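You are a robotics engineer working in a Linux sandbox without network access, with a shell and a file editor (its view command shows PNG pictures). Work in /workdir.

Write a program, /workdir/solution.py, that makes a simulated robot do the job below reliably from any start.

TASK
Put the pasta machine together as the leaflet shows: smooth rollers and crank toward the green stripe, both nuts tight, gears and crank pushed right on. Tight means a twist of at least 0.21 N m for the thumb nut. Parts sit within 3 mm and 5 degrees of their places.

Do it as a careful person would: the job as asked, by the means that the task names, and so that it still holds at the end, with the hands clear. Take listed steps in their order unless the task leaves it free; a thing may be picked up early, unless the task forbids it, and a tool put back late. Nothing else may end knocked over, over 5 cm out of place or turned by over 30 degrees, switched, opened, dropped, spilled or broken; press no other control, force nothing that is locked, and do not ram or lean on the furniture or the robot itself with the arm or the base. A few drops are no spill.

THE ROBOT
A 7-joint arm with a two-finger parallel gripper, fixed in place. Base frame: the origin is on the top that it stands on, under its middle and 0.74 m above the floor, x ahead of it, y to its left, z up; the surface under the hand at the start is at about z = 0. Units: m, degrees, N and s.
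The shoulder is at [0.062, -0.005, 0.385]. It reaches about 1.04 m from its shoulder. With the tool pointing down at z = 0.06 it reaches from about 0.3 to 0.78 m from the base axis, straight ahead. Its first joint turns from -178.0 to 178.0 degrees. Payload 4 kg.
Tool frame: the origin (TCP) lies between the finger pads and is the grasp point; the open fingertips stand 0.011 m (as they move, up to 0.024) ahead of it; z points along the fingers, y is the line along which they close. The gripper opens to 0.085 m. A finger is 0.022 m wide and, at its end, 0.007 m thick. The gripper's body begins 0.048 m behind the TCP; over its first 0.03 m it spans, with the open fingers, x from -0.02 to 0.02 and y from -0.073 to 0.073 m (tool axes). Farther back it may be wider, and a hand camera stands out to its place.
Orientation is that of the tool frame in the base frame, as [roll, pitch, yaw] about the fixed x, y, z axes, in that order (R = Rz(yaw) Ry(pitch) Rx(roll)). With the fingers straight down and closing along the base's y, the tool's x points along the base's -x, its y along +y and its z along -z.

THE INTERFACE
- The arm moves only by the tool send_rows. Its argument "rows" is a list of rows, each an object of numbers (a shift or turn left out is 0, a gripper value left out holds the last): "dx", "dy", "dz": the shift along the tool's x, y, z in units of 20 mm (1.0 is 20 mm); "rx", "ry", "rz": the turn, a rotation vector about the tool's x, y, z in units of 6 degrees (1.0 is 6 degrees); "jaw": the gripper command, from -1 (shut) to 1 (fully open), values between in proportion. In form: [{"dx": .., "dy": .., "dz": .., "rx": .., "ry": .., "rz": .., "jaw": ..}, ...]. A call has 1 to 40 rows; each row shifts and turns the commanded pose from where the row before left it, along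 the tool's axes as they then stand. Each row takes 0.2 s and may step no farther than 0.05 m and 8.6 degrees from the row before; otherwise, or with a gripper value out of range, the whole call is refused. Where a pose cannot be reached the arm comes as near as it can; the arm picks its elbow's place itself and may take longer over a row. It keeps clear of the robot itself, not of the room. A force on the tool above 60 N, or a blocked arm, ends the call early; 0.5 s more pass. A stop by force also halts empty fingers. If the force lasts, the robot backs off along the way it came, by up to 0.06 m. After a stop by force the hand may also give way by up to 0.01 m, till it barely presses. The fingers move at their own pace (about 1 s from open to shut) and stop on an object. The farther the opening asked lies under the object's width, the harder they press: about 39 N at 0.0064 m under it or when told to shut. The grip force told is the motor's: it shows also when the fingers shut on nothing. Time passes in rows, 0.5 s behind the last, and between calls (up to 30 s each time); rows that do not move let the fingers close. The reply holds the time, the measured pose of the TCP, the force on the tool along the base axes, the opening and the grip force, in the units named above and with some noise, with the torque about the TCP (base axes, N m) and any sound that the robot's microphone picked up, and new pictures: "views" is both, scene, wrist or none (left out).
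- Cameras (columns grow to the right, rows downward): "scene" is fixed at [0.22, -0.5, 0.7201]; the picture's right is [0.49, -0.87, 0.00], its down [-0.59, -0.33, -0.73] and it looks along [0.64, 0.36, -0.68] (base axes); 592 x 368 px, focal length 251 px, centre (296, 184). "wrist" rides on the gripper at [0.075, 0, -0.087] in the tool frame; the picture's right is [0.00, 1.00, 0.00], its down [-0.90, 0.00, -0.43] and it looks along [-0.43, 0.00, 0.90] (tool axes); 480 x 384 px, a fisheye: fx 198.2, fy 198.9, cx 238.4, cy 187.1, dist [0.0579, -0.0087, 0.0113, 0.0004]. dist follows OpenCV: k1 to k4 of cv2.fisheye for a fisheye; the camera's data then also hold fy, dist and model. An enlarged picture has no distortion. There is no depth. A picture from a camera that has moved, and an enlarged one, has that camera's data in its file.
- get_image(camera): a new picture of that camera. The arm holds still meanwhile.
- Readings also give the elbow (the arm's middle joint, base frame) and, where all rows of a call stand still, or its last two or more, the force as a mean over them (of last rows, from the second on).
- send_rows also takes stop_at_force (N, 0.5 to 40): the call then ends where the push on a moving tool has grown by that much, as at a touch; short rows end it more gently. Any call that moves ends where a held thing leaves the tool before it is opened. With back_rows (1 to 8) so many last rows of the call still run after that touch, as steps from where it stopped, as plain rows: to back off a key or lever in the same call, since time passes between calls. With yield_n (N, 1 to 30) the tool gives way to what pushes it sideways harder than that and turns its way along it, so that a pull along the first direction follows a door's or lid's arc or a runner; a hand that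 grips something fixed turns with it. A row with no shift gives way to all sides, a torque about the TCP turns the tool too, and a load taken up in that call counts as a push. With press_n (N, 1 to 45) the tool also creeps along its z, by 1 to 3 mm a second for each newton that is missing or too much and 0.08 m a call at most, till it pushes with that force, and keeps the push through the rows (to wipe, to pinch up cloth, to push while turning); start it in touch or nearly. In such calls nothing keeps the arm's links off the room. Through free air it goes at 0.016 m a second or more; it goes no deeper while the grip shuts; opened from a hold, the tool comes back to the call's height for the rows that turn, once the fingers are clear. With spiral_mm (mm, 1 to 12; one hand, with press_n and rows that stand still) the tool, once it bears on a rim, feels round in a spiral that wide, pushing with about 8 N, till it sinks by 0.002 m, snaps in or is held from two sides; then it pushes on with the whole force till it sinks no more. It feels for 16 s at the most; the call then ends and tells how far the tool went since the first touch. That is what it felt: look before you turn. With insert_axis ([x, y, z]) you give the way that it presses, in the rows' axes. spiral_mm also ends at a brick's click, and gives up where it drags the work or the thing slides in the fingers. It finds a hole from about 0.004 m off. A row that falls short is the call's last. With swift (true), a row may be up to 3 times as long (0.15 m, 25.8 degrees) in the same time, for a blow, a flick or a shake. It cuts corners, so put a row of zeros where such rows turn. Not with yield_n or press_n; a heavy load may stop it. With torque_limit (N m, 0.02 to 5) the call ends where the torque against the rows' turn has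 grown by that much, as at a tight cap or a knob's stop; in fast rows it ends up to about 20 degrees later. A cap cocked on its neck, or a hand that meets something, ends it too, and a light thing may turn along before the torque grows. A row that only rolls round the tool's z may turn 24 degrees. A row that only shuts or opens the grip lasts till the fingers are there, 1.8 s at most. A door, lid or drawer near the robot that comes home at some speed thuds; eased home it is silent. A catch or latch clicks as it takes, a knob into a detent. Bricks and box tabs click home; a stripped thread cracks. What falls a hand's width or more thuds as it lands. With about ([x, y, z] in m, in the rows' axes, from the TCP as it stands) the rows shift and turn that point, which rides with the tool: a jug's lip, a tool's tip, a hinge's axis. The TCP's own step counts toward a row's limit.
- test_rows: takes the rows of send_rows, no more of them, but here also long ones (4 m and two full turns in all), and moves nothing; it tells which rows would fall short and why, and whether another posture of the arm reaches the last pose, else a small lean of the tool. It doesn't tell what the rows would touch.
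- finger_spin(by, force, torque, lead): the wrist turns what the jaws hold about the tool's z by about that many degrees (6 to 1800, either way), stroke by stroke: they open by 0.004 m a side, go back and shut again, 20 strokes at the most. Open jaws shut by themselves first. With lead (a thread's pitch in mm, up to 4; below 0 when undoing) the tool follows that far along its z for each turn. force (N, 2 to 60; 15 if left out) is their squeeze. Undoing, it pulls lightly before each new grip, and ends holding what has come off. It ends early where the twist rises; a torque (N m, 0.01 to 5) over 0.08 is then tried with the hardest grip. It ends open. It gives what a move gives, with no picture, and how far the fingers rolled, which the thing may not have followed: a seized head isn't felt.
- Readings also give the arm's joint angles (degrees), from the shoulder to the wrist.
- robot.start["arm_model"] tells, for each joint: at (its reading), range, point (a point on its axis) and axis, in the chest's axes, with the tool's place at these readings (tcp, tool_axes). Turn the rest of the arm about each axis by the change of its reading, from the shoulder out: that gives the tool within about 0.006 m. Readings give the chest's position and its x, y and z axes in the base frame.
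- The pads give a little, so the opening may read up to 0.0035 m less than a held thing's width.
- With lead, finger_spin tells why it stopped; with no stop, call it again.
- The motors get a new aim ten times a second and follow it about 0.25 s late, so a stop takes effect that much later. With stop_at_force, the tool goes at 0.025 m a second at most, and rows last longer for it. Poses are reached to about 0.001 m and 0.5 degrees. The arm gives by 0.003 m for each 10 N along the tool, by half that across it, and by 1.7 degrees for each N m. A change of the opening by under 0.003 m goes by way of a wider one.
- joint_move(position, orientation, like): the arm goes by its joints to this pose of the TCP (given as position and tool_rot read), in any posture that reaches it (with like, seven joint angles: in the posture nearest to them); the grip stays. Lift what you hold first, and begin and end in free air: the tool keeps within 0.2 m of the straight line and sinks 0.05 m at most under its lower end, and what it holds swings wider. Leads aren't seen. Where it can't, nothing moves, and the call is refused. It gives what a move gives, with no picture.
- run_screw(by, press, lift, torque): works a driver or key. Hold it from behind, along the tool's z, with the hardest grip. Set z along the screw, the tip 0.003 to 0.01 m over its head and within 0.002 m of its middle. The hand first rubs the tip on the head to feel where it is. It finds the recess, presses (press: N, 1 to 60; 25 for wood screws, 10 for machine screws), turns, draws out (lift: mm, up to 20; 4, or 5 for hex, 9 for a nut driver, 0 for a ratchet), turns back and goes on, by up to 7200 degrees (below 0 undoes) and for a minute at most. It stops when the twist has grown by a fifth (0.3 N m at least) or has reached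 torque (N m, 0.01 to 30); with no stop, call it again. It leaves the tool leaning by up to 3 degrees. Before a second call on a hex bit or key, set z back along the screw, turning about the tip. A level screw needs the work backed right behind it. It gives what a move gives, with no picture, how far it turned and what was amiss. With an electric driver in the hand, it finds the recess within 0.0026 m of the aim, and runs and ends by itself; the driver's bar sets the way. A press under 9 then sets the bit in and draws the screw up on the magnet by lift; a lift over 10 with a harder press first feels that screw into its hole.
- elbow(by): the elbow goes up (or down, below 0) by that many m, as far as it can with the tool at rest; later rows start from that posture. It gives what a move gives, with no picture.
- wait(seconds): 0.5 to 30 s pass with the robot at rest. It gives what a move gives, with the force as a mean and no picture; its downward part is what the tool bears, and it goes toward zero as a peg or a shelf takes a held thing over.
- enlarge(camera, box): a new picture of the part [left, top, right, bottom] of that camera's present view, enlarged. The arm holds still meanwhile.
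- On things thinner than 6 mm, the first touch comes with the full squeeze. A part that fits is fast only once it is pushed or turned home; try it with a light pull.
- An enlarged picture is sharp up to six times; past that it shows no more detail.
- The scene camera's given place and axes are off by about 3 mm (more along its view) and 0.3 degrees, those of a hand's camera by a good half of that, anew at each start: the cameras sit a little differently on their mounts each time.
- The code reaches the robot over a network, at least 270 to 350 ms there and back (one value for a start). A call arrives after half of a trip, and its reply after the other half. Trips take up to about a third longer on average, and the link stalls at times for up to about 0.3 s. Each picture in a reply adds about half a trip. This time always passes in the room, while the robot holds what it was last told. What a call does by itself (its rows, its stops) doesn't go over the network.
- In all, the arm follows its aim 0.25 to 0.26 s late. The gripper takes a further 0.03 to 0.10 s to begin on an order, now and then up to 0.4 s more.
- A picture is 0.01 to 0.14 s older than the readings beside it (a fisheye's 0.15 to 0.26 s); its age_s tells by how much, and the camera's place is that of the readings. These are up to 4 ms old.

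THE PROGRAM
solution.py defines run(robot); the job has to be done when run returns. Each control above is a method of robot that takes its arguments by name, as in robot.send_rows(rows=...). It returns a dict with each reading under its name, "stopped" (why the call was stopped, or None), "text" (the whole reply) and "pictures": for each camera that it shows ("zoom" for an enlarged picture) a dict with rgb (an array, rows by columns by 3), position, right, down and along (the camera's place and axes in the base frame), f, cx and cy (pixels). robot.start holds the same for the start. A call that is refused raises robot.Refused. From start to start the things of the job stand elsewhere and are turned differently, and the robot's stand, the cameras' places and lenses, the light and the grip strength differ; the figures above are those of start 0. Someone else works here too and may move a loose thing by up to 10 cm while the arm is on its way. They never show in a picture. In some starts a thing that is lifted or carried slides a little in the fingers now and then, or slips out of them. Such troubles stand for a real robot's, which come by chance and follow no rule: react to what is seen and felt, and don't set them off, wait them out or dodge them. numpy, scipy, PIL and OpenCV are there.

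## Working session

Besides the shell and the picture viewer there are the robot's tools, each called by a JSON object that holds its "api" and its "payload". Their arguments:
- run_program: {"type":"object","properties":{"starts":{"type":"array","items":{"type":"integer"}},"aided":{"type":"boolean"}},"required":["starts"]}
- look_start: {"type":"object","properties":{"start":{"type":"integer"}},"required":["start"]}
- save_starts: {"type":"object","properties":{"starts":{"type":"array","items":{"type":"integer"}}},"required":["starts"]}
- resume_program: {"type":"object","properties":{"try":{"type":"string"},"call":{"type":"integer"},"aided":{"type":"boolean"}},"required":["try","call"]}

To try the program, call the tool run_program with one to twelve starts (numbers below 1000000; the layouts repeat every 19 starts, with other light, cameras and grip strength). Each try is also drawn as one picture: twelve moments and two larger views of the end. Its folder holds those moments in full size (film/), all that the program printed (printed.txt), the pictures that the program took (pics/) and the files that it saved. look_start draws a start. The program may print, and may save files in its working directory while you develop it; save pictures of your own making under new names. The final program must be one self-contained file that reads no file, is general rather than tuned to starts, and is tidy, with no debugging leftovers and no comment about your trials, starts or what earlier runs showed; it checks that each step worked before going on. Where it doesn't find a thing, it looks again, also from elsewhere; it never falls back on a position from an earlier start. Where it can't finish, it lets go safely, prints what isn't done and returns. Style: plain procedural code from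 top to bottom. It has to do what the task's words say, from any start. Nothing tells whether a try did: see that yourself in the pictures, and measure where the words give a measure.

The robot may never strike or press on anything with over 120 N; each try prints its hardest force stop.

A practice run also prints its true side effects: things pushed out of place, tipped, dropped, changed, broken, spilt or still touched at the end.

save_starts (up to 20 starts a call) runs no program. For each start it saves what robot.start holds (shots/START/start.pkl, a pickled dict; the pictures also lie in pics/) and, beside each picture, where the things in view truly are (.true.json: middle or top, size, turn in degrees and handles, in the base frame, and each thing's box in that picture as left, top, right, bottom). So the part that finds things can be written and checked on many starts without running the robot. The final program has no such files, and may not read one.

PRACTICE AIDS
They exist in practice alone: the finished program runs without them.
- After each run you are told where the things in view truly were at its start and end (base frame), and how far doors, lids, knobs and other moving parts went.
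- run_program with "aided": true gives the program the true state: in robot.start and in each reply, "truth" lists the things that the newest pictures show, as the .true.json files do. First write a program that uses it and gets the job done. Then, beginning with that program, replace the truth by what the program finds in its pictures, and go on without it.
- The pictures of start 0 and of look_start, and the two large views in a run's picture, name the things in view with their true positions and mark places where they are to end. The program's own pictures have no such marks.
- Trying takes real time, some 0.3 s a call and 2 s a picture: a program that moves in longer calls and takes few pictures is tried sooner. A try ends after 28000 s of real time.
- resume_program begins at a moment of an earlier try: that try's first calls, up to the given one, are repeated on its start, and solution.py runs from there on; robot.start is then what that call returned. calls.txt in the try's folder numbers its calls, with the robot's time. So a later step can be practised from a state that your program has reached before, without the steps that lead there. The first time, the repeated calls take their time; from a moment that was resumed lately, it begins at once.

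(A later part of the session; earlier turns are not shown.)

```bash
cd /workdir && cat src/g_survey.py
```

```text
# ---------------------------------------------------------------- finding the loose parts
# The pictures are spread out on a level plane and searched for each part's colour and outline.

CELL = 0.002
COUNTS = {"frame": 2, "chute": 1, "smooth": 2, "grooved": 2, "bar": 2, "tie": 1, "nut": 2, "gear": 4, "crank": 1,
          "leaflet": 1}
# For each kind: the level to look at, its patches (colour, x range, y range or colour, radius), the yaws to try.
LOOKS = {"frame": (120, [("red", (-9, 9), (-62, 62))], range(0, 180, 5)),
         "chute": (4, [("grey", (-64, 64), (-55, 55))], range(0, 180, 5)),
         "smooth": (12, [("metal", (-71, 71), (-12, 12)), ("metal", (-108, 108), (-4, 4))], range(0, 180, 3)),
         "grooved": (12, [("metal", (-108, 108), (-4, 4)), ("brass", (-71, 71), (-12, 12))], range(0, 180, 3)),
         "bar": (20, [("dark", (-8, 8), (-62, 62))], range(0, 180, 5)),
         "tie": (12, [("metal", (-94, 94), (-9, 9))], range(0, 180, 3)),
         "nut": (12, [("brass", 14), ("hole", 4)], [0]),
         "gear": (12, [("ivory", 11), ("hole", 4)], [0]),
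         "wheel": (20, [("ivory", (-7, 7), (-11, 11))], range(0, 180, 15)),
         "crank": (12, [("metal", (0, 28), (-10, 10)), ("metal", (23, 28), (10, 78)), ("any", (28, 78), (60, 80))],
                   range(0, 360, 6)),
         "crank over": (12, [("metal", (0, 28), (-10, 10)), ("metal", (23, 28), (-78, -10)), ("any", (28, 78), (-80, -60))],
                        range(0, 360, 6)),
         "leaflet": (4, [("metal", (-210, 210), (0, 40))], range(-20, 21, 2))}


def open_sight(view):
    """Where a view is not taken up by the hand, the robot's stand or the machine."""
    camera = camera_of(view)
    columns, rows = np.meshgrid(np.arange(0, view["rgb"].shape[1], 4) + 1.5, np.arange(0, view["rgb"].shape[0], 4) + 1.5)
    rays = np.dstack([(np.dstack([columns, rows]) - view["middle"]) / view["f"], np.ones_like(rows)]).reshape(-1, 3)
    far = apply(camera, 1.5 * unit(rays))
    blocked = behind_hand(view, far) | hidden(far, camera[:3, 3], [box_solid(b) for b in STAND], -0.002)
    for part in S["parts"]:
        if part["fitted"]:
            back = inv(part["pose"])
            blocked |= hidden(apply(back, far), apply(back, camera[:3, 3]), SHAPES[part["kind"]]["solids"], -0.003)
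    return cv2.resize(1 - blocked.reshape(rows.shape).astype(np.float32), view["rgb"].shape[1::-1]) > 0.99


def spread_out(views, sights, window, height):
    """The views as one picture of a level plane in the machine's axes, and where that was seen."""
    x, y = np.meshgrid(np.arange(*window[0], CELL), np.arange(*window[1], CELL))
    points = apply(S["table"], np.dstack([x, y, np.full_like(x, height)]))
    total, weights = np.zeros(x.shape + (3,)), np.zeros(x.shape)
    for view, sight in zip(views, sights):
        local = apply(inv(camera_of(view)), points)
        pixels = project(view, local)
        rim = cv2.distanceTransform(np.pad(sight[1:-1, 1:-1], 1).astype(np.uint8), cv2.DIST_L2, 3)
        steep = (camera_of(view)[2, 3] - height) / np.linalg.norm(local, axis=2)
        weight = np.clip(sample(rim, pixels) / 15, 0, 1) ** 2 * (local[..., 2] > 0.05) * steep**40
        total += weight[..., None] * sample(cv2.GaussianBlur(view["rgb"], (0, 0), 0.7), pixels)
        weights += weight
    return (total / (weights[..., None] + 1e-30)).astype(np.float32), weights > 1e-14


def ramp(value, low, high):
    return np.clip((value - low) / (high - low), 0, 1)


def colours(plan, seen):
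    """How well each spot fits each colour, judged against the wood round it."""
    r, g, b = np.moveaxis(np.log(plan + 6), 2, 0)
    tints = np.dstack([r - g, g - b, g])
    warm = seen & (r - b > 0.2) & (r - g < 0.45)
    if "wood" not in S:
        S["wood"] = np.median(tints[warm], axis=0)
    off = np.abs(tints - S["wood"])
    wood = (seen & (off[..., 0] < 0.09) & (off[..., 1] < 0.13)).astype(np.float32)
    share = cv2.blur(wood, (45, 45))[..., None]
    tints = tints - (cv2.blur(tints * wood[..., None], (45, 45)) + 0.01 * S["wood"]) / (share + 0.01)
    redder, yellower, lighter = np.moveaxis(tints * seen[..., None], 2, 0)
    red, grey = ramp(redder, 0.3, 0.6), ramp(-redder - yellower, 0.1, 0.3)
    dark = grey * ramp(-lighter, 0.35, 0.75)
    hole = ramp(cv2.blur(g, (9, 9)) - g, 0.05, 0.3)
    return {"red": red, "grey": grey, "dark": dark, "metal": grey - 0.6 * dark, "hole": hole, "any": np.ones_like(g),
            "brass": ramp(yellower, 0.15, 0.4) * ramp(yellower - redder, 0, 0.2),
            "ivory": ramp(-redder, 0.04, 0.12) * ramp(lighter, -0.35, -0.05)}


def layers_of(views, window):
    """For each level, the colours and the edges in a window of the table."""
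    layers = {"corner": np.array(window)[:, 0]}
    sights = [open_sight(view) for view in views]
    for level in (4, 12, 20, 120):
        plan, seen = spread_out(views, sights, window, level * MM)
        edges = edge_field(np.sqrt(plan + 4) * 10) * cv2.erode(seen * 1.0, np.ones((5, 5)))[..., None]
        layers[level] = dict(colours(plan, seen), straight=edges[..., 0], slanted=edges[..., 1], seen=seen)
    layers[120]["red"] *= layers[12]["red"]
    return layers


def stencils(patches, yaw, cell):
    """Weights for each colour (for it inside its patches, against it round the part) and for the outline."""
    half = int((max(np.hypot(np.abs(p[1]).max(), np.abs(p[-1]).max()) for p in patches) + 12) / cell)
    steps = np.arange(-half, half + 1) * cell
    x, y, _ = np.moveaxis(np.dstack(np.meshgrid(steps, steps, [0])) @ turn(Z, yaw)[:3, :3], 2, 0)
    inner, beyond = {}, np.full(x.shape, 1e3)
    for colour, *size in patches:
        if len(size) == 1:
            out = np.hypot(x, y) - size[0]
        else:
            out = np.maximum(np.maximum(size[0][0] - x, x - size[0][1]), np.maximum(size[1][0] - y, y - size[1][1]))
        inner = {name: np.minimum(weight, ramp(out, -1, 1)) for name, weight in inner.items()}
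        inner[colour] = np.maximum(inner.get(colour, 0), ramp(-out, -1, 1))
        beyond = np.minimum(beyond, out)
    rim = ramp(beyond, 1, 3) * ramp(-beyond, -11, -9)
    named = [name for name in inner if name != "any"]
    shares = np.sqrt([inner[name].sum() for name in named])
    tints = {name: share / shares.sum() * (inner[name] / inner[name].sum() - (name != "hole") * rim / rim.sum())
             for name, share in zip(named, shares)}
    gy, gx = np.gradient(ramp(beyond, -cell / 2, cell / 2))
    length = (gx * gx + gy * gy).sum()
    return tints, {"straight": (gx * gx - gy * gy) / length, "slanted": 2 * gx * gy / length}


def likeness(layers, kind, yaws):
    """For each spot of the window, how much it looks like the kind at its best yaw; that yaw; the spots' spacing."""
    level, patches, every_yaw = LOOKS[kind]
    coarse = len(every_yaw) > 1
    images = {name: (cv2.pyrDown(image) if coarse else cv2.GaussianBlur(image, (0, 0), 0.6))
              for name, image in ((name, image.astype(np.float32)) for name, image in layers[level].items())}
    best, best_yaw = np.zeros(images["seen"].shape), np.zeros(images["seen"].shape)
    for yaw in yaws:
        tint, edge = (sum(cv2.filter2D(images[name], -1, weights.astype(np.float32), borderType=cv2.BORDER_CONSTANT)
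                          for name, weights in group.items())
                      for group in stencils(patches, yaw, CELL / MM * (1 + coarse)))
        score = np.sqrt(np.clip(tint, 0, 1) * np.clip(edge + 0.15, 0, 1))
        best_yaw[score > best] = yaw
        best = np.maximum(best, score)
    return best, best_yaw, CELL * (1 + coarse)


def candidates(layers, kind):
    """The likeliest places of a kind in the window, as (score, kind, pose)."""
    best, best_yaw, cell = likeness(layers, kind, LOOKS[kind][2])
    found = []
    while best.max() > 0.3 and len(found) < 60:
        row, column = np.unravel_index(best.argmax(), best.shape)
        T = flat(*(layers["corner"] + cell * np.array([column, row])), best_yaw[row, column])
        found.append((best[row, column], kind, S["table"] @ T))
        cv2.circle(best, (int(column), int(row)), int(0.02 / cell), 0, -1)
    return found


def footprint(kind, T):
    """A part's boxes pressed flat on the table, to tell whether two things would be in one place."""
    boxes = np.array(SHAPES[kind]["boxes"][:1 if kind == "leaflet" else None])
    if T[2, 2] > 0.999:
        boxes[:, :, 2] = -T[2, 3], 0.02
    return placed(T, boxes)


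def family(kind):
    return {"wheel": "gear", "crank over": "crank"}.get(kind, kind)


def choose(found, wanted, present):
    """The best of the candidates that are wanted and lie where nothing else does."""
    taken = [footprint(part["kind"], part["pose"]) for part in present]
    chosen = []
    for score, kind, T in sorted(found, key=lambda item: (item[1] != "leaflet", -item[0])):
        if sum(family(part["kind"]) == family(kind) for part in chosen) < wanted.get(family(kind), 0):
            if clearance(footprint(kind, T), joined(taken)) > -0.004:
                chosen.append({"kind": kind, "pose": T, "score": score, "fitted": False, "astray": False})
                taken.append(footprint(kind, T))
    return chosen


def middle_of(part):
    corners = corners_of(SHAPES[part["kind"]], part["pose"])
    return (corners.min(0) + corners.max(0)) / 2


def others_than(part):
    near = [other for other in S["parts"] if np.linalg.norm(other["pose"][:2, 3] - part["pose"][:2, 3]) < 0.25]
    return [other for other in near if other is not part and other is not S["held"]]


def level_moves(part):
    """The twists, in a part's own axes, that slide it and turn it as on a table."""
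    moves = ON_TABLE[:2] if part["kind"] in ("nut", "gear") else ON_TABLE
    return (moves.reshape(-1, 3) @ part["pose"][:3, :3]).reshape(-1, 6) if part["astray"] else moves


def refine(part, views):
    """Fit a part on the table to views from afar; returns the share of its edges that they show."""
    shape, others, free = SHAPES[part["kind"]], others_than(part), level_moves(part)
    starts = [part["pose"]] + [part["pose"] @ turn(Z, 90)] * (part["kind"] == "chute")
    if len(free) == 3:
        reach = 0.012 if part["kind"] == "chute" else 0.006
        ranges = span(reach, 0.002), span(reach, 0.002), span(0.06, 0.015)
        starts = [slide_to_edges(shape, T, views, ranges, free, others, 1.5)[0] for T in starts]
    part["pose"], share = max((fit(shape, T, views, free, others, (4, 3, 2, 2)) for T in starts), key=lambda result: result[1])
    return share


def views_of(part, views):
    """The two views that look most steeply down on a part."""
    middle = middle_of(part)
    showing = [view for view in views if inside(view, project(view, apply(inv(camera_of(view)), middle)), 10)]
    return sorted(showing, key=lambda view: unit(middle - camera_of(view)[:3, 3])[2])[:2]


def look_at_table(spot, half, height=0.44, name="survey"):
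    """A picture from above of the table round a spot, or None where the hand cannot get over it."""
    out = spot[:2] - SHOULDER[:2]
    for nearest in (0.32, 0.4):
        for swing in (0, -15, 15):
            aim = SHOULDER * [1, 1, 0] + apply(turn(Z, swing), np.r_[unit(out), 0]) * max(np.linalg.norm(out), nearest)
            T = look_from(aim, height, height - 0.12)
            if T is not None:
                travel(T)
                around = np.arange(12) * np.pi / 6
                return photograph(spot + half * np.c_[np.cos(around), np.sin(around), 0 * around], name)
    return None


def take_stock(views):
    """Replace the list of the things that lie properly on the table by what the views show; returns their colours."""
    kept = [part for part in S["parts"] if part["fitted"] or part["astray"]]
    wanted = {kind: count - sum(family(part["kind"]) == kind for part in kept) for kind, count in COUNTS.items()}
    layers = layers_of(views, ((-0.62, 0.62), (-0.3, 0.34)))
    loose = choose([item for kind in LOOKS if wanted[family(kind)] for item in candidates(layers, kind)], wanted, kept)
    S["parts"] = kept + loose
    for part in loose:
        if part["kind"] != "leaflet":
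            refine(part, views_of(part, views))
    return layers


def survey(offset=0.0):
    """Look over the whole table and list what lies on it; returns its colours."""
    set_gap(0.085)
    spots = [(x, -0.15) for x in (-0.39, -0.13, 0.13, 0.39)] + [(x, 0.13) for x in (0.39, 0.13, -0.13, -0.39)]
    views = [look_at_table(apply(S["table"], (x + offset, y + offset / 2, 0)), 0.2) for x, y in spots]
    return take_stock([view for view in views if view is not None])


def still_there(layers, part):
    """Whether the colours and edges round a part's last known place show it there; true where that is out of sight."""
    T = inv(S["table"]) @ part["pose"]
    corners = apply(inv(S["table"]), corners_of(SHAPES[part["kind"]], part["pose"]))[:, :2]
    columns, rows = np.round((corners - layers["corner"]) / CELL).astype(int).T
    seen = layers[12]["seen"]
    if min(columns.min(), rows.min()) < 0 or columns.max() >= seen.shape[1] or rows.max() >= seen.shape[0]:
        return True
    if seen[rows, columns].mean() < 0.9:
        return True
    score, _, cell = likeness(layers, part["kind"], [heading(T)])
    column, row = np.round((T[:2, 3] - layers["corner"]) / cell).astype(int)
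    log("   still", part["kind"], "%.2f" % score[max(row - 1, 0):row + 2, max(column - 1, 0):column + 2].max())
    return score[max(row - 1, 0):row + 2, max(column - 1, 0):column + 2].max() > 0.33


def look_again(part):
    """Look down on a part and its neighbours and follow any that were moved; returns the view, or None if one is lost."""
    middle = middle_of(part) * [1, 1, 0]
    view = look_at_table(middle, 0.19, 0.38, "again")
    if view is None:
        return None
    x, y, _ = apply(inv(S["table"]), middle)
    layers = layers_of([view], ((x - 0.22, x + 0.22), (y - 0.22, y + 0.22)))
    near = [other for other in S["parts"] if not (other["fitted"] or other["astray"] or other["kind"] == "leaflet")
            and np.linalg.norm(middle_of(other)[:2] - middle[:2]) < 0.15]
    for other in near:
        in_the_open = not any(hidden(apply(inv(o["pose"]), [middle_of(other)]), apply(inv(o["pose"]), camera_of(view)[:3, 3]),
                                     SHAPES[o["kind"]]["solids"], -0.012)[0] for o in others_than(other))
        if (other is part or in_the_open) and not still_there(layers, other):
            found = choose(candidates(layers, other["kind"]), {family(other["kind"]): 1}, [o for o in S["parts"] if o is not other])
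            log("   moved", other["kind"], [(f["score"], fmt(f["pose"])) for f in found])
            if not found or found[0]["score"] < 0.42:
                return None
            other["pose"] = found[0]["pose"]
            refine(other, [view])
    return view
```

```bash
cd /workdir && cat src/g_zstray.py
```

```text
# ---------------------------------------------------------------- finding a part that has fallen, however it lies
# Its colour in several views marks the cells of space that it may fill. Poses climb toward those cells,
# and the best of them are fitted to the edges.

VOXEL = 0.003
RANDOM = np.random.default_rng(0)
TINTS = {"frame": "red", "chute": "grey", "smooth": "metal", "grooved": "brass", "bar": "dark", "tie": "metal",
         "nut": "brass", "gear": "ivory", "crank": "metal"}
TABLE_TOP = box((-590, 590), (-255, 380), (-30, 0))
# The turns that bring each side of a part up, leaving out those that look like another.
UPRIGHT, OVER, ON_X, ON_Y = np.eye(4), turn(X, 180), turn(Y, -90), turn(X, 90)
SIDES = {"frame": [UPRIGHT, ON_X, ON_Y, OVER], "chute": [UPRIGHT], "smooth": [UPRIGHT, ON_X], "grooved": [UPRIGHT, ON_X],
         "bar": [UPRIGHT, OVER, ON_X, ON_Y], "tie": [UPRIGHT, ON_Y, ON_X], "nut": [UPRIGHT, ON_X], "gear": [UPRIGHT, ON_X],
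         "crank": [UPRIGHT, OVER, ON_X, OVER @ ON_X, ON_Y, OVER @ ON_Y]}


def views_round(spot, half):
    """Pictures of the space round a spot from above and from the sides that the hand can get to."""
    out = spot[:2] - SHOULDER[:2]
    aims = [np.r_[SHOULDER[:2] + unit(out) * far, spot[2]] for far in (np.linalg.norm(out), np.clip(np.linalg.norm(out), 0.38, 0.7))]
    above = next((T for aim in aims for far in (0.3, 0.36, 0.42) if (T := look_from(aim, far, 0.25)) is not None), None)
    block = corners_of({"boxes": [np.outer([-half, half], [1, 1, 0.4])]}, shift(*spot))
    views = []
    for move in [] if above is None else ((0, 0), (0, -0.17), (0.15, 0), (0, 0.17), (-0.1, 0)):
        for share in (1, 0.6):
            T = lifted(shift(*above[:2, :2] @ move * share) @ above, 0.001)
            if joints_for(T) is not None and clearance(moving_boxes(T, 0.085), obstacles()) > 0.022:
                travel(T)
                if not views:
                    set_gap(0.085)
                views.append(photograph(block, "round"))
                break
    return views


def signs_of(kind, view):
    """For every other pixel, how much speaks for (up to 1) or against a part of the kind, and how far off the known things are."""
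    rgb = cv2.resize(view["rgb"], None, fx=0.5, fy=0.5, interpolation=cv2.INTER_AREA).astype(np.float32)
    tint = np.clip(colours(rgb, np.ones(rgb.shape[:2], bool))[TINTS[kind]], 0, 1).ravel()
    pixels = np.indices(rgb.shape[:2])[::-1].reshape(2, -1).T * 2 + 0.5
    camera = camera_of(view)
    ends = apply(camera, unit(np.c_[(pixels - view["middle"]) / view["f"], np.ones(len(pixels))]))

    def depths(T, solids, grown):
        eye = apply(inv(T), camera[:3, 3])
        return first_hit(eye, apply(inv(T), ends) - eye, solids, -grown)

    doubtful = np.isinf(depths(S["table"], [box_solid(TABLE_TOP)], 0)) | np.isfinite(depths(np.eye(4), map(box_solid, STAND), 0.005))
    layers = [np.where(behind_hand(view, ends), 0, 2.0)]
    for part in S["parts"]:
        shape = SHAPES[part["kind"]]
        pieces = [[solid] for solid in shape["solids"]] if shape["rods"] else [shape["solids"]]
        layers += [depths(part["pose"], solids, 0.002) for solids in pieces]
        if part["kind"] == "leaflet":
            doubtful |= np.isfinite(depths(part["pose"], map(box_solid, shape["boxes"]), 0.01))
    nearest = np.argmin(layers, axis=0)
    doubtful |= (nearest > 0) & (np.bincount(nearest, tint) > 0.3 * np.bincount(nearest))[nearest]
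    signs = np.minimum(2.5 * tint - 1, np.where(doubtful, 0.1, 1))
    return [image.reshape(rgb.shape[:2]).astype(np.float32) for image in (signs, np.min(layers, axis=0))]


def within(points, shape, shrink):
    return np.any([np.all(points @ normals.T < offsets - shrink, axis=-1) for normals, offsets in shape["solids"]], axis=0)


def carve(kind, views, corner, size):
    """For each cell of a block of space, how likely a part of the kind fills it, and how high it is over what could bear it."""
    points = corner + VOXEL * np.moveaxis(np.indices(size), 0, -1)
    filled = np.zeros(size, np.float32)
    for view in views:
        signs, depth = signs_of(kind, view)
        local = apply(inv(camera_of(view)), points.reshape(size[0], -1, 3))
        pixels = project(view, local)
        seen = inside(view, pixels) & (np.linalg.norm(local, axis=2) < sample(depth, pixels / 2 - 0.25) + 0.003)
        filled += (sample(signs, pixels / 2 - 0.25) * seen).reshape(size) / len(views)
    solid = points[..., 2] < -0.001
    for part in S["parts"]:
        if part["kind"] != "leaflet":
            corners = corners_of(SHAPES[part["kind"]], part["pose"])
            low, high = (np.clip((end - corner) / VOXEL, 0, size).astype(int) for end in (corners.min(0), corners.max(0) + VOXEL))
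            block = tuple(map(slice, low, high))
            solid[block] |= within(apply(inv(part["pose"]), points[block]), SHAPES[part["kind"]], 0.001)
    levels = np.arange(size[2])
    ground = np.maximum.accumulate(maximum_filter(solid, (5, 5, 1)) * levels, axis=2)
    return {"filled": filled, "blurred": gaussian_filter(filled, 1.2), "solid": solid, "height": VOXEL * (levels - ground), "corner": corner}


def body_points(kind, shrink):
    corners = corners_of(SHAPES[kind], np.eye(4))
    points = RANDOM.uniform(corners.min(0), corners.max(0), (30000, 3))
    return points[within(points, SHAPES[kind], shrink)]


@functools.cache
def probes(kind):
    """Points spread through the body of a part, and the weight that each has for its colour."""
    points = body_points(kind, 0.001)
    chosen, far = [], np.full(len(points), np.inf)
    for _ in range(90):
        chosen.append(points[far.argmax()])
        far = np.minimum(far, np.linalg.norm(points - chosen[-1], axis=1))
    low, high = {"grooved": (-0.071, 0.071), "crank": (0.021, 0.028)}.get(kind, (-1, 1))
    coloured = np.array([low < point[0] < high for point in chosen])
    return np.array(chosen), coloured / coloured.sum()


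def merit(kind, space, poses, grid="filled"):
    """For each pose, how well the part lies in likely cells, out of other things and on something that bears it."""
    points, weights = probes(kind)
    cells = np.rint((apply_each(poses, points) - space["corner"]) / VOXEL).astype(int)
    cells = np.ravel_multi_index(np.moveaxis(cells, -1, 0), space[grid].shape, mode="clip")
    floating = np.maximum(space["height"].ravel()[cells].min(-1) - 0.007, 0)
    return space[grid].ravel()[cells] @ weights - 3 * space["solid"].ravel()[cells].mean(-1) - 12 * floating


def climb(kind, poses, rate, stride, rounds):
    """Shake each pose about the part's middle and keep the moves that rate higher; returns the poses, best first."""
    middle = probes(kind)[0].mean(0)
    squares = (probes(kind)[0] - middle) ** 2
    sizes = stride / np.r_[1, 1, 1, np.sqrt(squares.sum(1)[:, None] - squares).max(0)]
    scores = rate(poses)
    for _ in range(rounds):
        moved = poses @ shift(*middle) @ twists(sizes * RANDOM.uniform(-1, 1, (len(poses), 6)) ** 3) @ shift(*-middle)
        tried = rate(moved)
        poses, scores = np.where((tried > scores)[:, None, None], moved, poses), np.maximum(tried, scores)
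    return poses[np.argsort(-scores)]


def guesses_by_colour(kind, space, side, count=900):
    """The two poses that fill the likeliest cells with a given side of the part more or less up."""
    points, weights = probes(kind)
    odds = np.maximum(space["blurred"], 0).ravel().astype(float) ** 3 + 1e-15
    cells = np.stack(np.unravel_index(RANDOM.choice(len(odds), count, p=odds / odds.sum()), space["blurred"].shape), 1)
    poses = twists(np.c_[space["corner"] + VOXEL * cells, RANDOM.uniform(-1, 1, (count, 3)) * [0.25, 0.25, np.pi]]) @ side
    poses = poses @ twists(np.c_[-points[RANDOM.choice(len(points), count, p=weights)], np.zeros((count, 3))])
    for grid, stride, kept in (("blurred", 0.024, 300), ("blurred", 0.012, 120), ("filled", 0.006, 120), ("filled", 0.003, 120)):
        poses = climb(kind, poses, lambda P: merit(kind, space, P, grid) - (P[:, 2, :3] @ side[2, :3] < 0.6), stride, 35)[:kept]
    middle = shift(*apply(poses[0], weights @ points))
    return [poses[0], middle @ turn(Z, 180) @ inv(middle) @ poses[0]] + [T for T in poses if unlike(kind, T, poses[0]) > 0.008][:1]


def unlike(kind, A, B):
    """How far a part is from one pose in another, not counting turns that leave it looking the same."""
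    if kind in ("smooth", "grooved", "wheel"):
        marks = [(side * (0.007 if kind == "wheel" else 0.108), 0, 0.012) for side in (-1, 1)]
    elif kind in ("nut", "gear"):
        marks = [(0, 0, -0.007), (0, 0, 0.021)]
    else:
        marks = corners_of(SHAPES[kind], np.eye(4))
    return np.linalg.norm(apply(A, marks)[:, None] - apply(B, marks), axis=2).min(1).max()


def turned_in_place(kind, T, turned):
    middle = shift(*middle_of({"kind": kind, "pose": np.eye(4)}))
    return T @ middle @ turned @ inv(middle)


def levelled(kind, T, side=UPRIGHT, keep=np.zeros(3)):
    """A pose turned till the side is up, or as nearly so as an axis of the part allows that is kept as it lies."""
    up = unit(T[2, :3] - keep * (T[2, :3] @ keep) + 1e-9)
    return turned_in_place(kind, T, pose([0, 0, 0], Rotation.align_vectors([up], [side[2, :3]])[0].as_matrix()))


def distinct(kind, poses):
    chosen = []
    for T in poses:
        if all(unlike(kind, T, other) > 0.003 for other in chosen):
            chosen.append(T)
    return chosen


def find_fallen(kind, views, spot):
    """Search the views for a part near a spot; returns its likeliest pose and the share of its edges that they show."""
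    space = carve(kind, views, np.r_[spot[:2] - 0.2, -0.006], (134, 134, 74))
    length = np.eye(3)[np.ptp(probes(kind)[0], axis=0).argmax()]
    starts = []
    for side in SIDES[kind]:
        for T in guesses_by_colour(kind, space, side):
            starts += [T, levelled(kind, T, side)] + [levelled(kind, T, side, length)] * int(abs(length @ side[2, :3]) < 0.5)
    for stride, blur, count, kept in ((0.012, 3, 40, 6), (0.008, 2, 100, 4)):
        rated = []
        for T in distinct(kind, starts):
            matches = edges_to_match(SHAPES[kind], T, views, others_than({"pose": T}), blur, 70)

            def rate(poses):
                return contrast(matches, poses) + 0.15 * merit(kind, space, poses)

            best = climb(kind, np.tile(T, (count, 1, 1)), rate, stride, 40)[:1]
            rated.append((rate(best)[0], best[0]))
        starts = [T for score, T in sorted(rated, key=lambda item: -item[0])[:kept]]
    places = [place_of(step) @ OTHER_WAY_UP.get(name, UPRIGHT) for step, (name, *_) in enumerate(BUILD) if family(name) == kind]
    starts += [T for T in places if merit(kind, space, T[None])[0] > 0]
    fits = [fit_close(kind, T, views, np.eye(6), others_than({"pose": T}), 0.004) for T in starts]
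    merits = merit(kind, space, np.array([T for T, share in fits]))
    for (T, share), m in zip(fits, merits): log("    found", kind, fmt(inv(S["machine"]) @ T), "share %.2f merit %.2f" % (share, m))
    T, share = fits[np.argmax([share * max(0.2 + m, 0) ** 0.4 for (T, share), m in zip(fits, merits)])]
    return T, share * (merit(kind, space, T[None])[0] > 0.03)


def as_it_lies(kind, T):
    """A loose part at a pose, with the upper of its alike sides as its top; it is astray unless it lies level on the table."""
    T, kind = T @ OTHER_WAY_UP.get(kind, UPRIGHT), family(kind)
    if kind in ("smooth", "grooved"):
        T = levelled(kind, T, keep=X)
    elif kind in ("tie", "nut", "gear") and T[2, 2] < 0:
        T = turned_in_place(kind, T, OVER)
    options = [(kind, T)]
    if kind == "gear":
        options.append(("wheel", levelled("wheel", T @ inv(ON_RIM), keep=X)))
    elif kind == "crank":
        options.append(("crank over", T @ CRANK_OVER))
    for name, found in options:
        level = levelled(name, found)
        level = flat(*level[:2, 3], heading(level))
        if np.abs(corners_of(SHAPES[name], level) - corners_of(SHAPES[name], found)).max() < 0.0045:
            return {"kind": name, "pose": level, "fitted": False, "astray": False}
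    return {"kind": kind, "pose": T, "fitted": False, "astray": True}


def search(kind, spot):
    """Look from all sides for a part that may lie anyhow near a spot, and list it; returns whether it was found."""
    spot = np.r_[spot[:2], 0.05]
    for half, enough in ((0.15, 0.45), (0.03 + np.abs(probes(kind)[0] - probes(kind)[0].mean(0)).max() / 2, 0.62)):
        views = views_round(spot, half)
        T, share = find_fallen(kind, views, spot) if len(views) > 2 else (None, 0)
        if share < enough:
            return False
        spot = middle_of({"kind": kind, "pose": T})
    S["parts"].append(dict(as_it_lies(kind, T), fresh=True))
    log("  FOUND", S["parts"][-1]["kind"], S["parts"][-1]["astray"], fmt(inv(S["machine"]) @ S["parts"][-1]["pose"]))
    return True


def odd_spots(layers, kind):
    """Up to three spots of the table that show a kind's colour where no listed part lies."""
    tint = np.clip(layers[12][TINTS[kind]], 0, 1)
    spots = np.dstack([layers["corner"] + CELL * np.moveaxis(np.indices(tint.shape)[::-1], 0, -1), np.zeros(tint.shape)])
    on_top = np.all((spots > TABLE_TOP[0] + 0.01) & (spots < TABLE_TOP[1] + 0.001), axis=2)
    spots = apply(S["table"], spots)
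    tint = gaussian_filter(tint * on_top * (room_on_table(spots, obstacles()) > 0.012), 4)
    peaks = (tint == maximum_filter(tint, 61)) & (tint > 0.15)
    return list(spots[peaks][np.argsort(-tint[peaks])][:3])


def loose_parts(kind):
    return [part for part in S["parts"] if family(part["kind"]) == family(kind) and not part["fitted"]]


def forget(part):
    S["parts"] = [other for other in S["parts"] if other is not part]
    return middle_of(part)


def in_sight(part):
    """Look at a part anew; returns whether it was seen well."""
    if part["astray"]:
        return part.pop("fresh", False)
    view = look_again(part)
    return view is not None and refine(part, [view]) > 0.35


def find_again(kind, spots):
    """Look for a part that is missing from the list: round the spots, then over the whole table and the machine."""
    kind = family(kind)
    if any(search(kind, spot) for spot in spots):
        return
    for offset in (0.0, 0.04):
        layers = survey(offset)
        spots = [forget(part) for part in loose_parts(kind) if not part["astray"] and not in_sight(part)]
        if sum(family(part["kind"]) == kind for part in S["parts"]) == COUNTS[kind]:
            return
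        round_machine = [apply(S["machine"], (0.1 * side, -2 * offset, 0)) for side in (-1, 1)]
        if any(search(kind, spot) for spot in spots + odd_spots(layers, kind) + round_machine):
            return
    raise Trouble("a %s was not found" % NAMES[kind])
```

```bash
cd /workdir && cat src/h_plan.py
```

```text
# ---------------------------------------------------------------- choosing how to hold a part
# A grasp is the tool's pose in the part's axes, with the width held and a cost.
# It tilts about the line along which the fingers close, and leans across that line.

TILTS = (0, 10, -10, 20, -20, 30, -30, 38, -38, 45, -45, 52, -52)
BACK, OPEN, FLOOR = 0.06, 0.008, 1.6
BOTH_WAYS = (np.eye(4), turn(Z, 180))
PAD = np.stack(np.meshgrid(span(0.011, 0.001), [0], np.arange(-0.03, 0.0005, 0.001)), -1).reshape(-1, 3)


def grasp(cost, width, tip):
    return {"cost": cost, "width": width * MM, "pose": tip @ shift(z=-fingertip(width * MM))}


def pinch(cost, width, x, y, yaw, tilt, low, high, lean=0):
    """A grasp on two flat sides, with the pads bearing between two heights round x, y (mm)."""
    G = turn(Z, yaw) @ turn(X, lean) @ DOWN @ turn(Y, tilt)
    pad = apply(G, PAD)
    rise = low * MM - pad[:, 2].min() + abs(G[2, 1]) * ((width * MM + OPEN) / 2 + 0.007)
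    bearing = pad[pad[:, 2] + rise <= max(high * MM, pad[:, 2].min() + rise)].mean(0)
    return [grasp(cost + abs(tilt) + 4 * abs(lean), width, shift(x * MM - bearing[0], y * MM - bearing[1], rise) @ G)]


def clasp(cost, width, x, y, yaw, tilt, past, lean=0):
    """A grasp on something round that lies along x, with the fingertips about so many mm past its axis, if there is one."""
    radius = width / 2 * MM
    G = turn(Z, yaw) @ DOWN @ turn(Y, tilt)
    pad = apply(G, PAD)
    slant = 0.008 * abs(G[0, 2])
    deep = min(past * MM + slant, radius - FLOOR * MM - (radius + OPEN / 2 + 0.007) * abs(np.sin(np.radians(lean))))
    if deep < 0.0035 + slant / 2:
        return []
    rise = -deep - pad[:, 2].min()
    bearing = pad[np.abs(pad[:, 2] + rise) < 0.001].mean(0)
    tip = shift(x * MM, y * MM, radius) @ turn(X, lean) @ shift(-bearing[0], 0, rise) @ G
    return [grasp(cost + abs(tilt) + abs(lean), width, tip)]


def tipping(cost, yaw, tilt):
    """A slanting grasp on a gear that keeps the fingers off the table, lying as well as on its rim."""
    G = DOWN @ turn(Y, tilt)
    sine, cosine = np.abs(G[[0, 2], 2])
    tip = shift(np.sign(G[0, 2]) * (12 - FLOOR - 11 * cosine) * MM, 0, (FLOOR + 11 * sine) * MM)
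    return dict(grasp(cost, 24, turn(Z, yaw) @ tip @ G), lying=ON_RIM @ turn(Z, 180 * (G[0, 2] < 0) - yaw))


def by_cost(ways):
    return sorted(ways, key=lambda way: way["cost"])


def grasps(kind):
    """The ways to hold a part so that it can be fitted, the cheapest first."""
    ways = []
    for tilt in TILTS:
        for yaw in (0, 180):
            if kind == "frame":
                ways += pinch(0, 16, 0, 0, yaw + 90, tilt, 100, 124) + pinch(8, 16, 0, 0, yaw + 90, tilt, 108, 124)
            elif kind == "bar":
                ways += pinch(0, 16, 0, 0, yaw + 90, tilt, 14.8, 22.5)
            elif kind == "tie":
                ways += pinch(0, 18, 0, 0, yaw, tilt, FLOOR, 10)
            elif kind == "chute":
                for x in (0, -12, 12, -24, 24):
                    ways += pinch(abs(x), 12, x, 0, yaw, tilt, 47, 62)
            elif kind in ("smooth", "grooved"):
                for lean in (0, -9, 9):
                    ways += clasp(0, 24, 0, 0, yaw, tilt, 6, lean) + clasp(2, 24, 0, 0, yaw, tilt, 4, lean)
            elif kind == "nut" and tilt == 0:
                for more in range(0, 180, 18):
                    ways += pinch(0, 27.7, 0, 0, yaw + more, tilt, 3, 14)
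            elif kind == "wheel" and tilt == 0:
                ways += clasp(0, 24, -11.5, 0, yaw, 0, 5) + clasp(0, 24, 11.5, 0, yaw, 0, 5)
            elif family(kind) == "crank" and (-tilt if yaw else tilt) in (0, 10, 20):
                ways += clasp(0 if tilt else 18, 20, 60, 70 if kind == "crank" else -70, yaw, tilt, 6)
    return by_cost(ways)


def shifting_grasps(kind):
    """All the ways to hold a part that only has to go to another spot of the table."""
    sides = {"tie": (18, 0, 1.3, 10), "bar": (16, 90, 10, 22.5), "frame": (16, 90, 100, 124)}
    ways = grasps(kind)
    for tilt in TILTS:
        for yaw in (0, 180):
            if kind in sides:
                width, turned, low, high = sides[kind]
                for lean in (6, -6, 11, -11):
                    ways += pinch(40, width, 0, 0, yaw + turned, tilt, low, high, lean)
            elif kind in ("nut", "gear"):
                for more in range(0, 180, 18):
                    ways += pinch(0, 27.7 if kind == "nut" else 24, 0, 0, yaw + more, tilt, FLOOR, 14)
            elif kind == "wheel":
                ways += clasp(0, 24, 0, 0, yaw, tilt, 6) + pinch(5, 14, 0, 0, yaw + 90, tilt, 6, 22)
            elif family(kind) == "crank":
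                side = 1 if kind == "crank" else -1
                for y in (25, 35, 45):
                    ways += pinch(abs(y - 35) / 3, 5, 25.5, side * y, yaw + 90, tilt, 4, 16.5)
                for x, y in ((5, 0), (10, 0), (48, 70), (64, 70)):
                    ways += clasp(5, 20, x, side * y, yaw, tilt, 6)
            elif kind in ("smooth", "grooved"):
                for x, lean in ((-25, 0), (25, 0), (0, 14), (0, -14)):
                    ways += clasp(20, 24, x, 0, yaw, tilt, 6, lean)
    return by_cost(ways)


# Where a part that lies anyhow can be held: width, closing line, the axis that it is round about (if any), region.
ROLLER_SITES = [(24, Y, X, box((-45, 45), (0, 0), (12, 12)))]
SITES = {"frame": [(16, X, None, box((0, 0), (-62, 62), (18, 124)))]
         + [(width, Y, None, box((-7, 7), (y, y), (30, 80))) for width, y in ((24, 0), (24, 0), (14, -55), (14, 55))],
         "chute": [(12, Y, None, box((-50, 50), (0, 0), (48, 62)))], "smooth": ROLLER_SITES, "grooved": ROLLER_SITES,
         "bar": [(16, X, None, box((0, 0), (-50, 50), (14, 25)))]
         + [(width, Y, None, box((-9, 9), (y, y), (-2, 12))) for width, y in ((51.6, 0), (32.6, -34.5), (32.6, 34.5))],
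         "tie": [(18, Y, None, box((-60, 60), (0, 0), (1, 9))), (10, Z, None, box((-60, 60), (-7, 7), (5, 5)))],
         "nut": [(27.7, Y, Z, box((0, 0), (0, 0), (2, 12))), (14, Z, None, box((-12, 12), (-12, 12), (7, 7)))],
         "gear": [(24, Y, Z, box((0, 0), (0, 0), (2, 12))), (14, Z, None, box((-10, 10), (-10, 10), (7, 7)))],
         "crank": [(5, X, None, box((25.5, 25.5), (15, 55), (5, 15))), (13, Z, None, box((25.5, 25.5), (15, 55), (10, 10))),
                   (20, Y, X, box((36, 74), (70, 70), (10, 10))), (20, Y, X, box((4, 18), (0, 0), (10, 10)))]}


def resting(kind, axis, angles):
    """Poses in which a part, turned by each angle about the axis, just touches the table under its middle."""
    poses = [turned_in_place(kind, UPRIGHT, turn(axis, angle)) for angle in angles]
    return [shift(z=-corners_of(SHAPES[kind], T)[:, 2].min()) @ T for T in poses]


def ways_to_rest(kind):
    """The kinds as which a part can be laid on the table, the most useful first, each with the poses to let it go in."""
    if kind in ("smooth", "grooved"):
        return [(kind, [turned_in_place(kind, UPRIGHT, turn(X, roll)) for roll in range(-60, 61, 10)])]
    if kind == "gear":
        return [("wheel", [ON_RIM @ turn(Z, spin) for spin in range(0, 360, 10)]), (kind, resting(kind, X, (0, 180)))]
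    if kind == "crank":
        return [(kind, [UPRIGHT]), ("crank over", [CRANK_OVER])]
    angles = {"bar": (0, 0, 12, -12), "tie": (0, 0, 180, 180, 45, -45, 135, -135), "nut": (0, 180)}.get(kind, [0])
    return [(kind, resting(kind, Y if kind == "bar" else X, angles))]


def holds_from_any_side(kind, T, rests):
    """Grasps on a part that lies anyhow, each with a pose in which it can be let go, the cheapest first."""
    shape = SHAPES[kind]
    body = np.vstack([body_points(kind, 0)[:1500], outline(shape, Z, 0.0015)[0]])
    holds = []
    for _ in range(40000):
        width, closing, axis, region = SITES[kind][RANDOM.integers(len(SITES[kind]))]
        rest = rests[RANDOM.integers(len(rests))]
        spin, swing, aside, deep = RANDOM.uniform([0, 0, -0.007, 0.0035], [360, 360, 0.007, 0.011])
        axes = (UPRIGHT if axis is None else turn(axis, spin))[:3, :3] @ np.roll(np.eye(3), closing.argmax() - 1, 0)
        tip = pose(RANDOM.uniform(*region), axes) @ turn(Y, swing) @ shift(aside, 0, deep)
        slants = np.degrees(np.arccos(np.clip([-place[2] @ tip[:, 2] for place in (T, rest)], -1, 1)))
        if slants.max() > (85 if kind in ("frame", "chute") else 60):
            continue
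        way = grasp(np.hypot(*slants) * 0.7, width, tip)
        fingers = np.array(finger_boxes(way["width"] + OPEN))
        higher = max(FLOOR * MM - corners_of({"boxes": fingers}, rest @ way["pose"])[:, 2].min(), 0)
        bearing = np.all([within(apply(tip, PAD + Y * side * (width / 2 - 1.2) * MM), shape, 0) for side in (-1, 1)], axis=0)
        if higher > 0.014 or bearing.sum() < 25:
            continue
        points = apply(inv(way["pose"]), body)[:, None]
        fingers = np.vstack([finger_boxes(way["width"] + OPEN / 2), hand_boxes(way["width"] + OPEN)[-6:]])
        if np.all((points > fingers[:, 0] - 0.001) & (points < fingers[:, 1] + 0.001), axis=2).any():
            continue
        lever = np.linalg.norm(apply(tip, PAD[bearing].mean(0)) - body[:1500].mean(0))
        cost = way["cost"] + 2500 / bearing.sum() + 700 * lever + 3000 * higher + 10 * (np.abs(rest[2, :3]).max() < 0.9)
        holds += [dict(way, cost=cost, pose=way["pose"] @ turned, lying=shift(z=higher) @ rest) for turned in BOTH_WAYS]
        if len(holds) > 1500:
            break
    clear = [hold for hold in holds if corners_of({"boxes": hand_boxes(hold["width"])}, hold["lying"] @ hold["pose"])[:, 2].min() > 0.001]
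    return by_cost(clear)


def astride_fin():
    """Poses and openings with which the fingers stand loosely on both sides of the chute's fin, the least slanting first."""
    for lean in (0, 15, -15, 22, -22, 29, -29, 36, -36):
        gap, slope = 0.024 + abs(lean) * 0.0002, np.radians(lean)
        for tilt in (0, 15, -15, 30, -30):
            height = 0.044 + gap / 2 * abs(np.sin(slope)) + 0.011 * abs(np.sin(np.radians(tilt)))
            for yaw in (0, 180):
                tip = shift(0, 0.006 * np.tan(slope), height) @ turn(X, lean) @ turn(Z, yaw) @ DOWN @ turn(Y, tilt)
                yield tip @ shift(z=-fingertip(gap)), gap


def room_for(poses, gap, world):
    """The least clearance of the empty hand at the poses, or -1 where the arm cannot take one of them."""
    if any(joints_for(T) is None for T in poses):
        return -1
    room = 0.04
    for T in poses:
        room = min(room, clearance(moving_boxes(T, gap, False), world))
        if room < 0.001:
            break
    return room


def room_to_pick(kind, place, way, world):
    T = place @ way["pose"]
    way_in = [T, T @ shift(z=-0.015), T @ shift(z=-0.035), T @ shift(z=-BACK), shift(z=0.025) @ T]
    room = room_for(way_in, way["width"] + OPEN, world)
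    if room < 0.001 or "lying" in way or family(kind) not in ("chute", "crank"):
        return room
    return min(room, clearance(placed(T, hand_boxes(way["width"] + OPEN)), placed(place, SHAPES[kind]["boxes"])))


def room_to_put(goal, hold, world):
    T = goal["pose"] @ hold.get("lying", np.eye(4)) @ hold["pose"]
    way = [shift(*(goal["entry"] * k)) @ T for k in (1, 0.5, 0.15, 0)] + [shift(*move) @ T for move in goal.get("onward", [])[::3]]
    return room_for(way + [way[-1] @ shift(z=-0.02), way[-1] @ shift(z=-0.04)], hold["width"] + 0.006, world)


def best_way(part, ways, goals):
    """The cheapest grasp and goal with room at both ends, or None."""
    world = obstacles(part)
    pairs = sorted((way["cost"] + goal["cost"], i, j) for i, way in enumerate(ways) for j, goal in enumerate(goals))
    at_pick, best = {}, None
    for cost, i, j in pairs:
        if best is not None and cost >= best[0]:
            break
        if i not in at_pick:
            at_pick[i] = room_to_pick(part["kind"], part["pose"], ways[i], world)
        if at_pick[i] < 0.001:
            continue
        room = room_to_put(goals[j], ways[i], world)
        if room >= 0.001:
            ends = part["pose"], goals[j]["pose"] @ ways[i].get("lying", np.eye(4))
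            first, last = (joints_for(T @ ways[i]["pose"]) for T in ends)
            cost += max(0.003 - min(room, at_pick[i]), 0) * 2000 + max(abs(first[6]), abs(last[6]), 130) / 8 - 130 / 8
            if best is None or cost < best[0]:
                best = cost, ways[i], dict(goals[j], pose=ends[1], spot=goals[j]["pose"])
    return None if best is None else best[1:]


def can_pick(kind, place, ways, world):
    return any(room_to_pick(kind, place, way, world) >= 0.001 for way in ways)


def suited(kind, goals, world):
    """The cheaper grasps with which a part can be brought to one of the goals."""
    ways = []
    for way in grasps(kind):
        if ways and way["cost"] > ways[0]["cost"] + 25:
            break
        if any(room_to_put(goal, way, world) >= 0.001 for goal in goals):
            ways.append(way)
    return ways


def goal_at(x, y, z, turned, entry, cost=0.0):
    """A place on the machine (mm, its axes) and the way back out of it, from where the part is brought in."""
    return {"pose": S["machine"] @ shift(x * MM, y * MM, z * MM) @ turned, "cost": cost,
            "entry": S["machine"][:3, :3] @ np.array(entry) * MM}


def room_on_table(points, world):
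    """How far each point of the table is from the nearest thing and from the table's front edge."""
    room = apply(inv(S["table"]), points)[..., 1] + 0.245
    for middle, axes, half in zip(*world):
        if middle[2] > 0:
            beyond = np.abs((points - middle * [1, 1, 0]) @ axes.T) - half
            room = np.minimum(room, np.linalg.norm(np.maximum(beyond, 0), axis=-1))
    return room


def way_to_free_spot(part, holds, kind, ways, world):
    """One of the holds, and a goal on the open table from which the part, then of that kind, can be taken in one of the ways."""
    around = obstacles(part)
    holds = [hold for hold in holds if room_to_pick(part["kind"], part["pose"], hold, around) >= 0.001]
    if not holds or not ways:
        return None
    near = part["pose"][:3, 3]
    x, y = np.meshgrid(span(0.55, 0.005), span(0.3, 0.005))
    room = room_on_table(apply(S["table"], np.dstack([x, y, 0 * x])), world).astype(np.float32)
    rim = apply(holds[0].get("lying", UPRIGHT), outline(SHAPES[part["kind"]], Z, 0.01)[0]) * [1, 1, 0]
    spots = np.stack(np.meshgrid(span(0.44, 0.02), span(0.2, 0.02), [0]), -1).reshape(-1, 3)
    middles = apply(S["table"], spots)
    out = np.linalg.norm(middles[:, :2] - SHOULDER[:2], axis=1)
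    options = []
    for yaw in range(0, 360, 30):
        points = spots[:, None] + apply(turn(Z, yaw), rim - rim.mean(0))
        least = sample(room, (points[..., :2] + [0.55, 0.3]) / 0.005).min(1)
        costs = 250 * np.maximum(0.07 - least, 0) + 40 * np.abs(out - 0.46) + 10 * np.linalg.norm(middles - near, axis=1)
        options += [(costs[i], yaw, i) for i in np.nonzero((least > 0.012) & (out > 0.26) & (out < 0.7))[0]]
    goals, tried = [], []
    for cost, yaw, i in sorted(options):
        if len(goals) == 30 or len(tried) == 900:
            break
        if all(yaw != other or np.linalg.norm(spots[i] - spot) > 0.05 for other, spot in tried):
            tried.append((yaw, spots[i]))
            goal = {"pose": S["table"] @ flat(*spots[i, :2], yaw) @ shift(*-rim.mean(0)), "entry": Z * 0.03, "cost": cost}
            if can_pick(kind, goal["pose"], ways, world) and any(room_to_put(goal, hold, around) >= 0.001 for hold in holds):
                goals.append(goal)
    return best_way(part, holds, goals)
```

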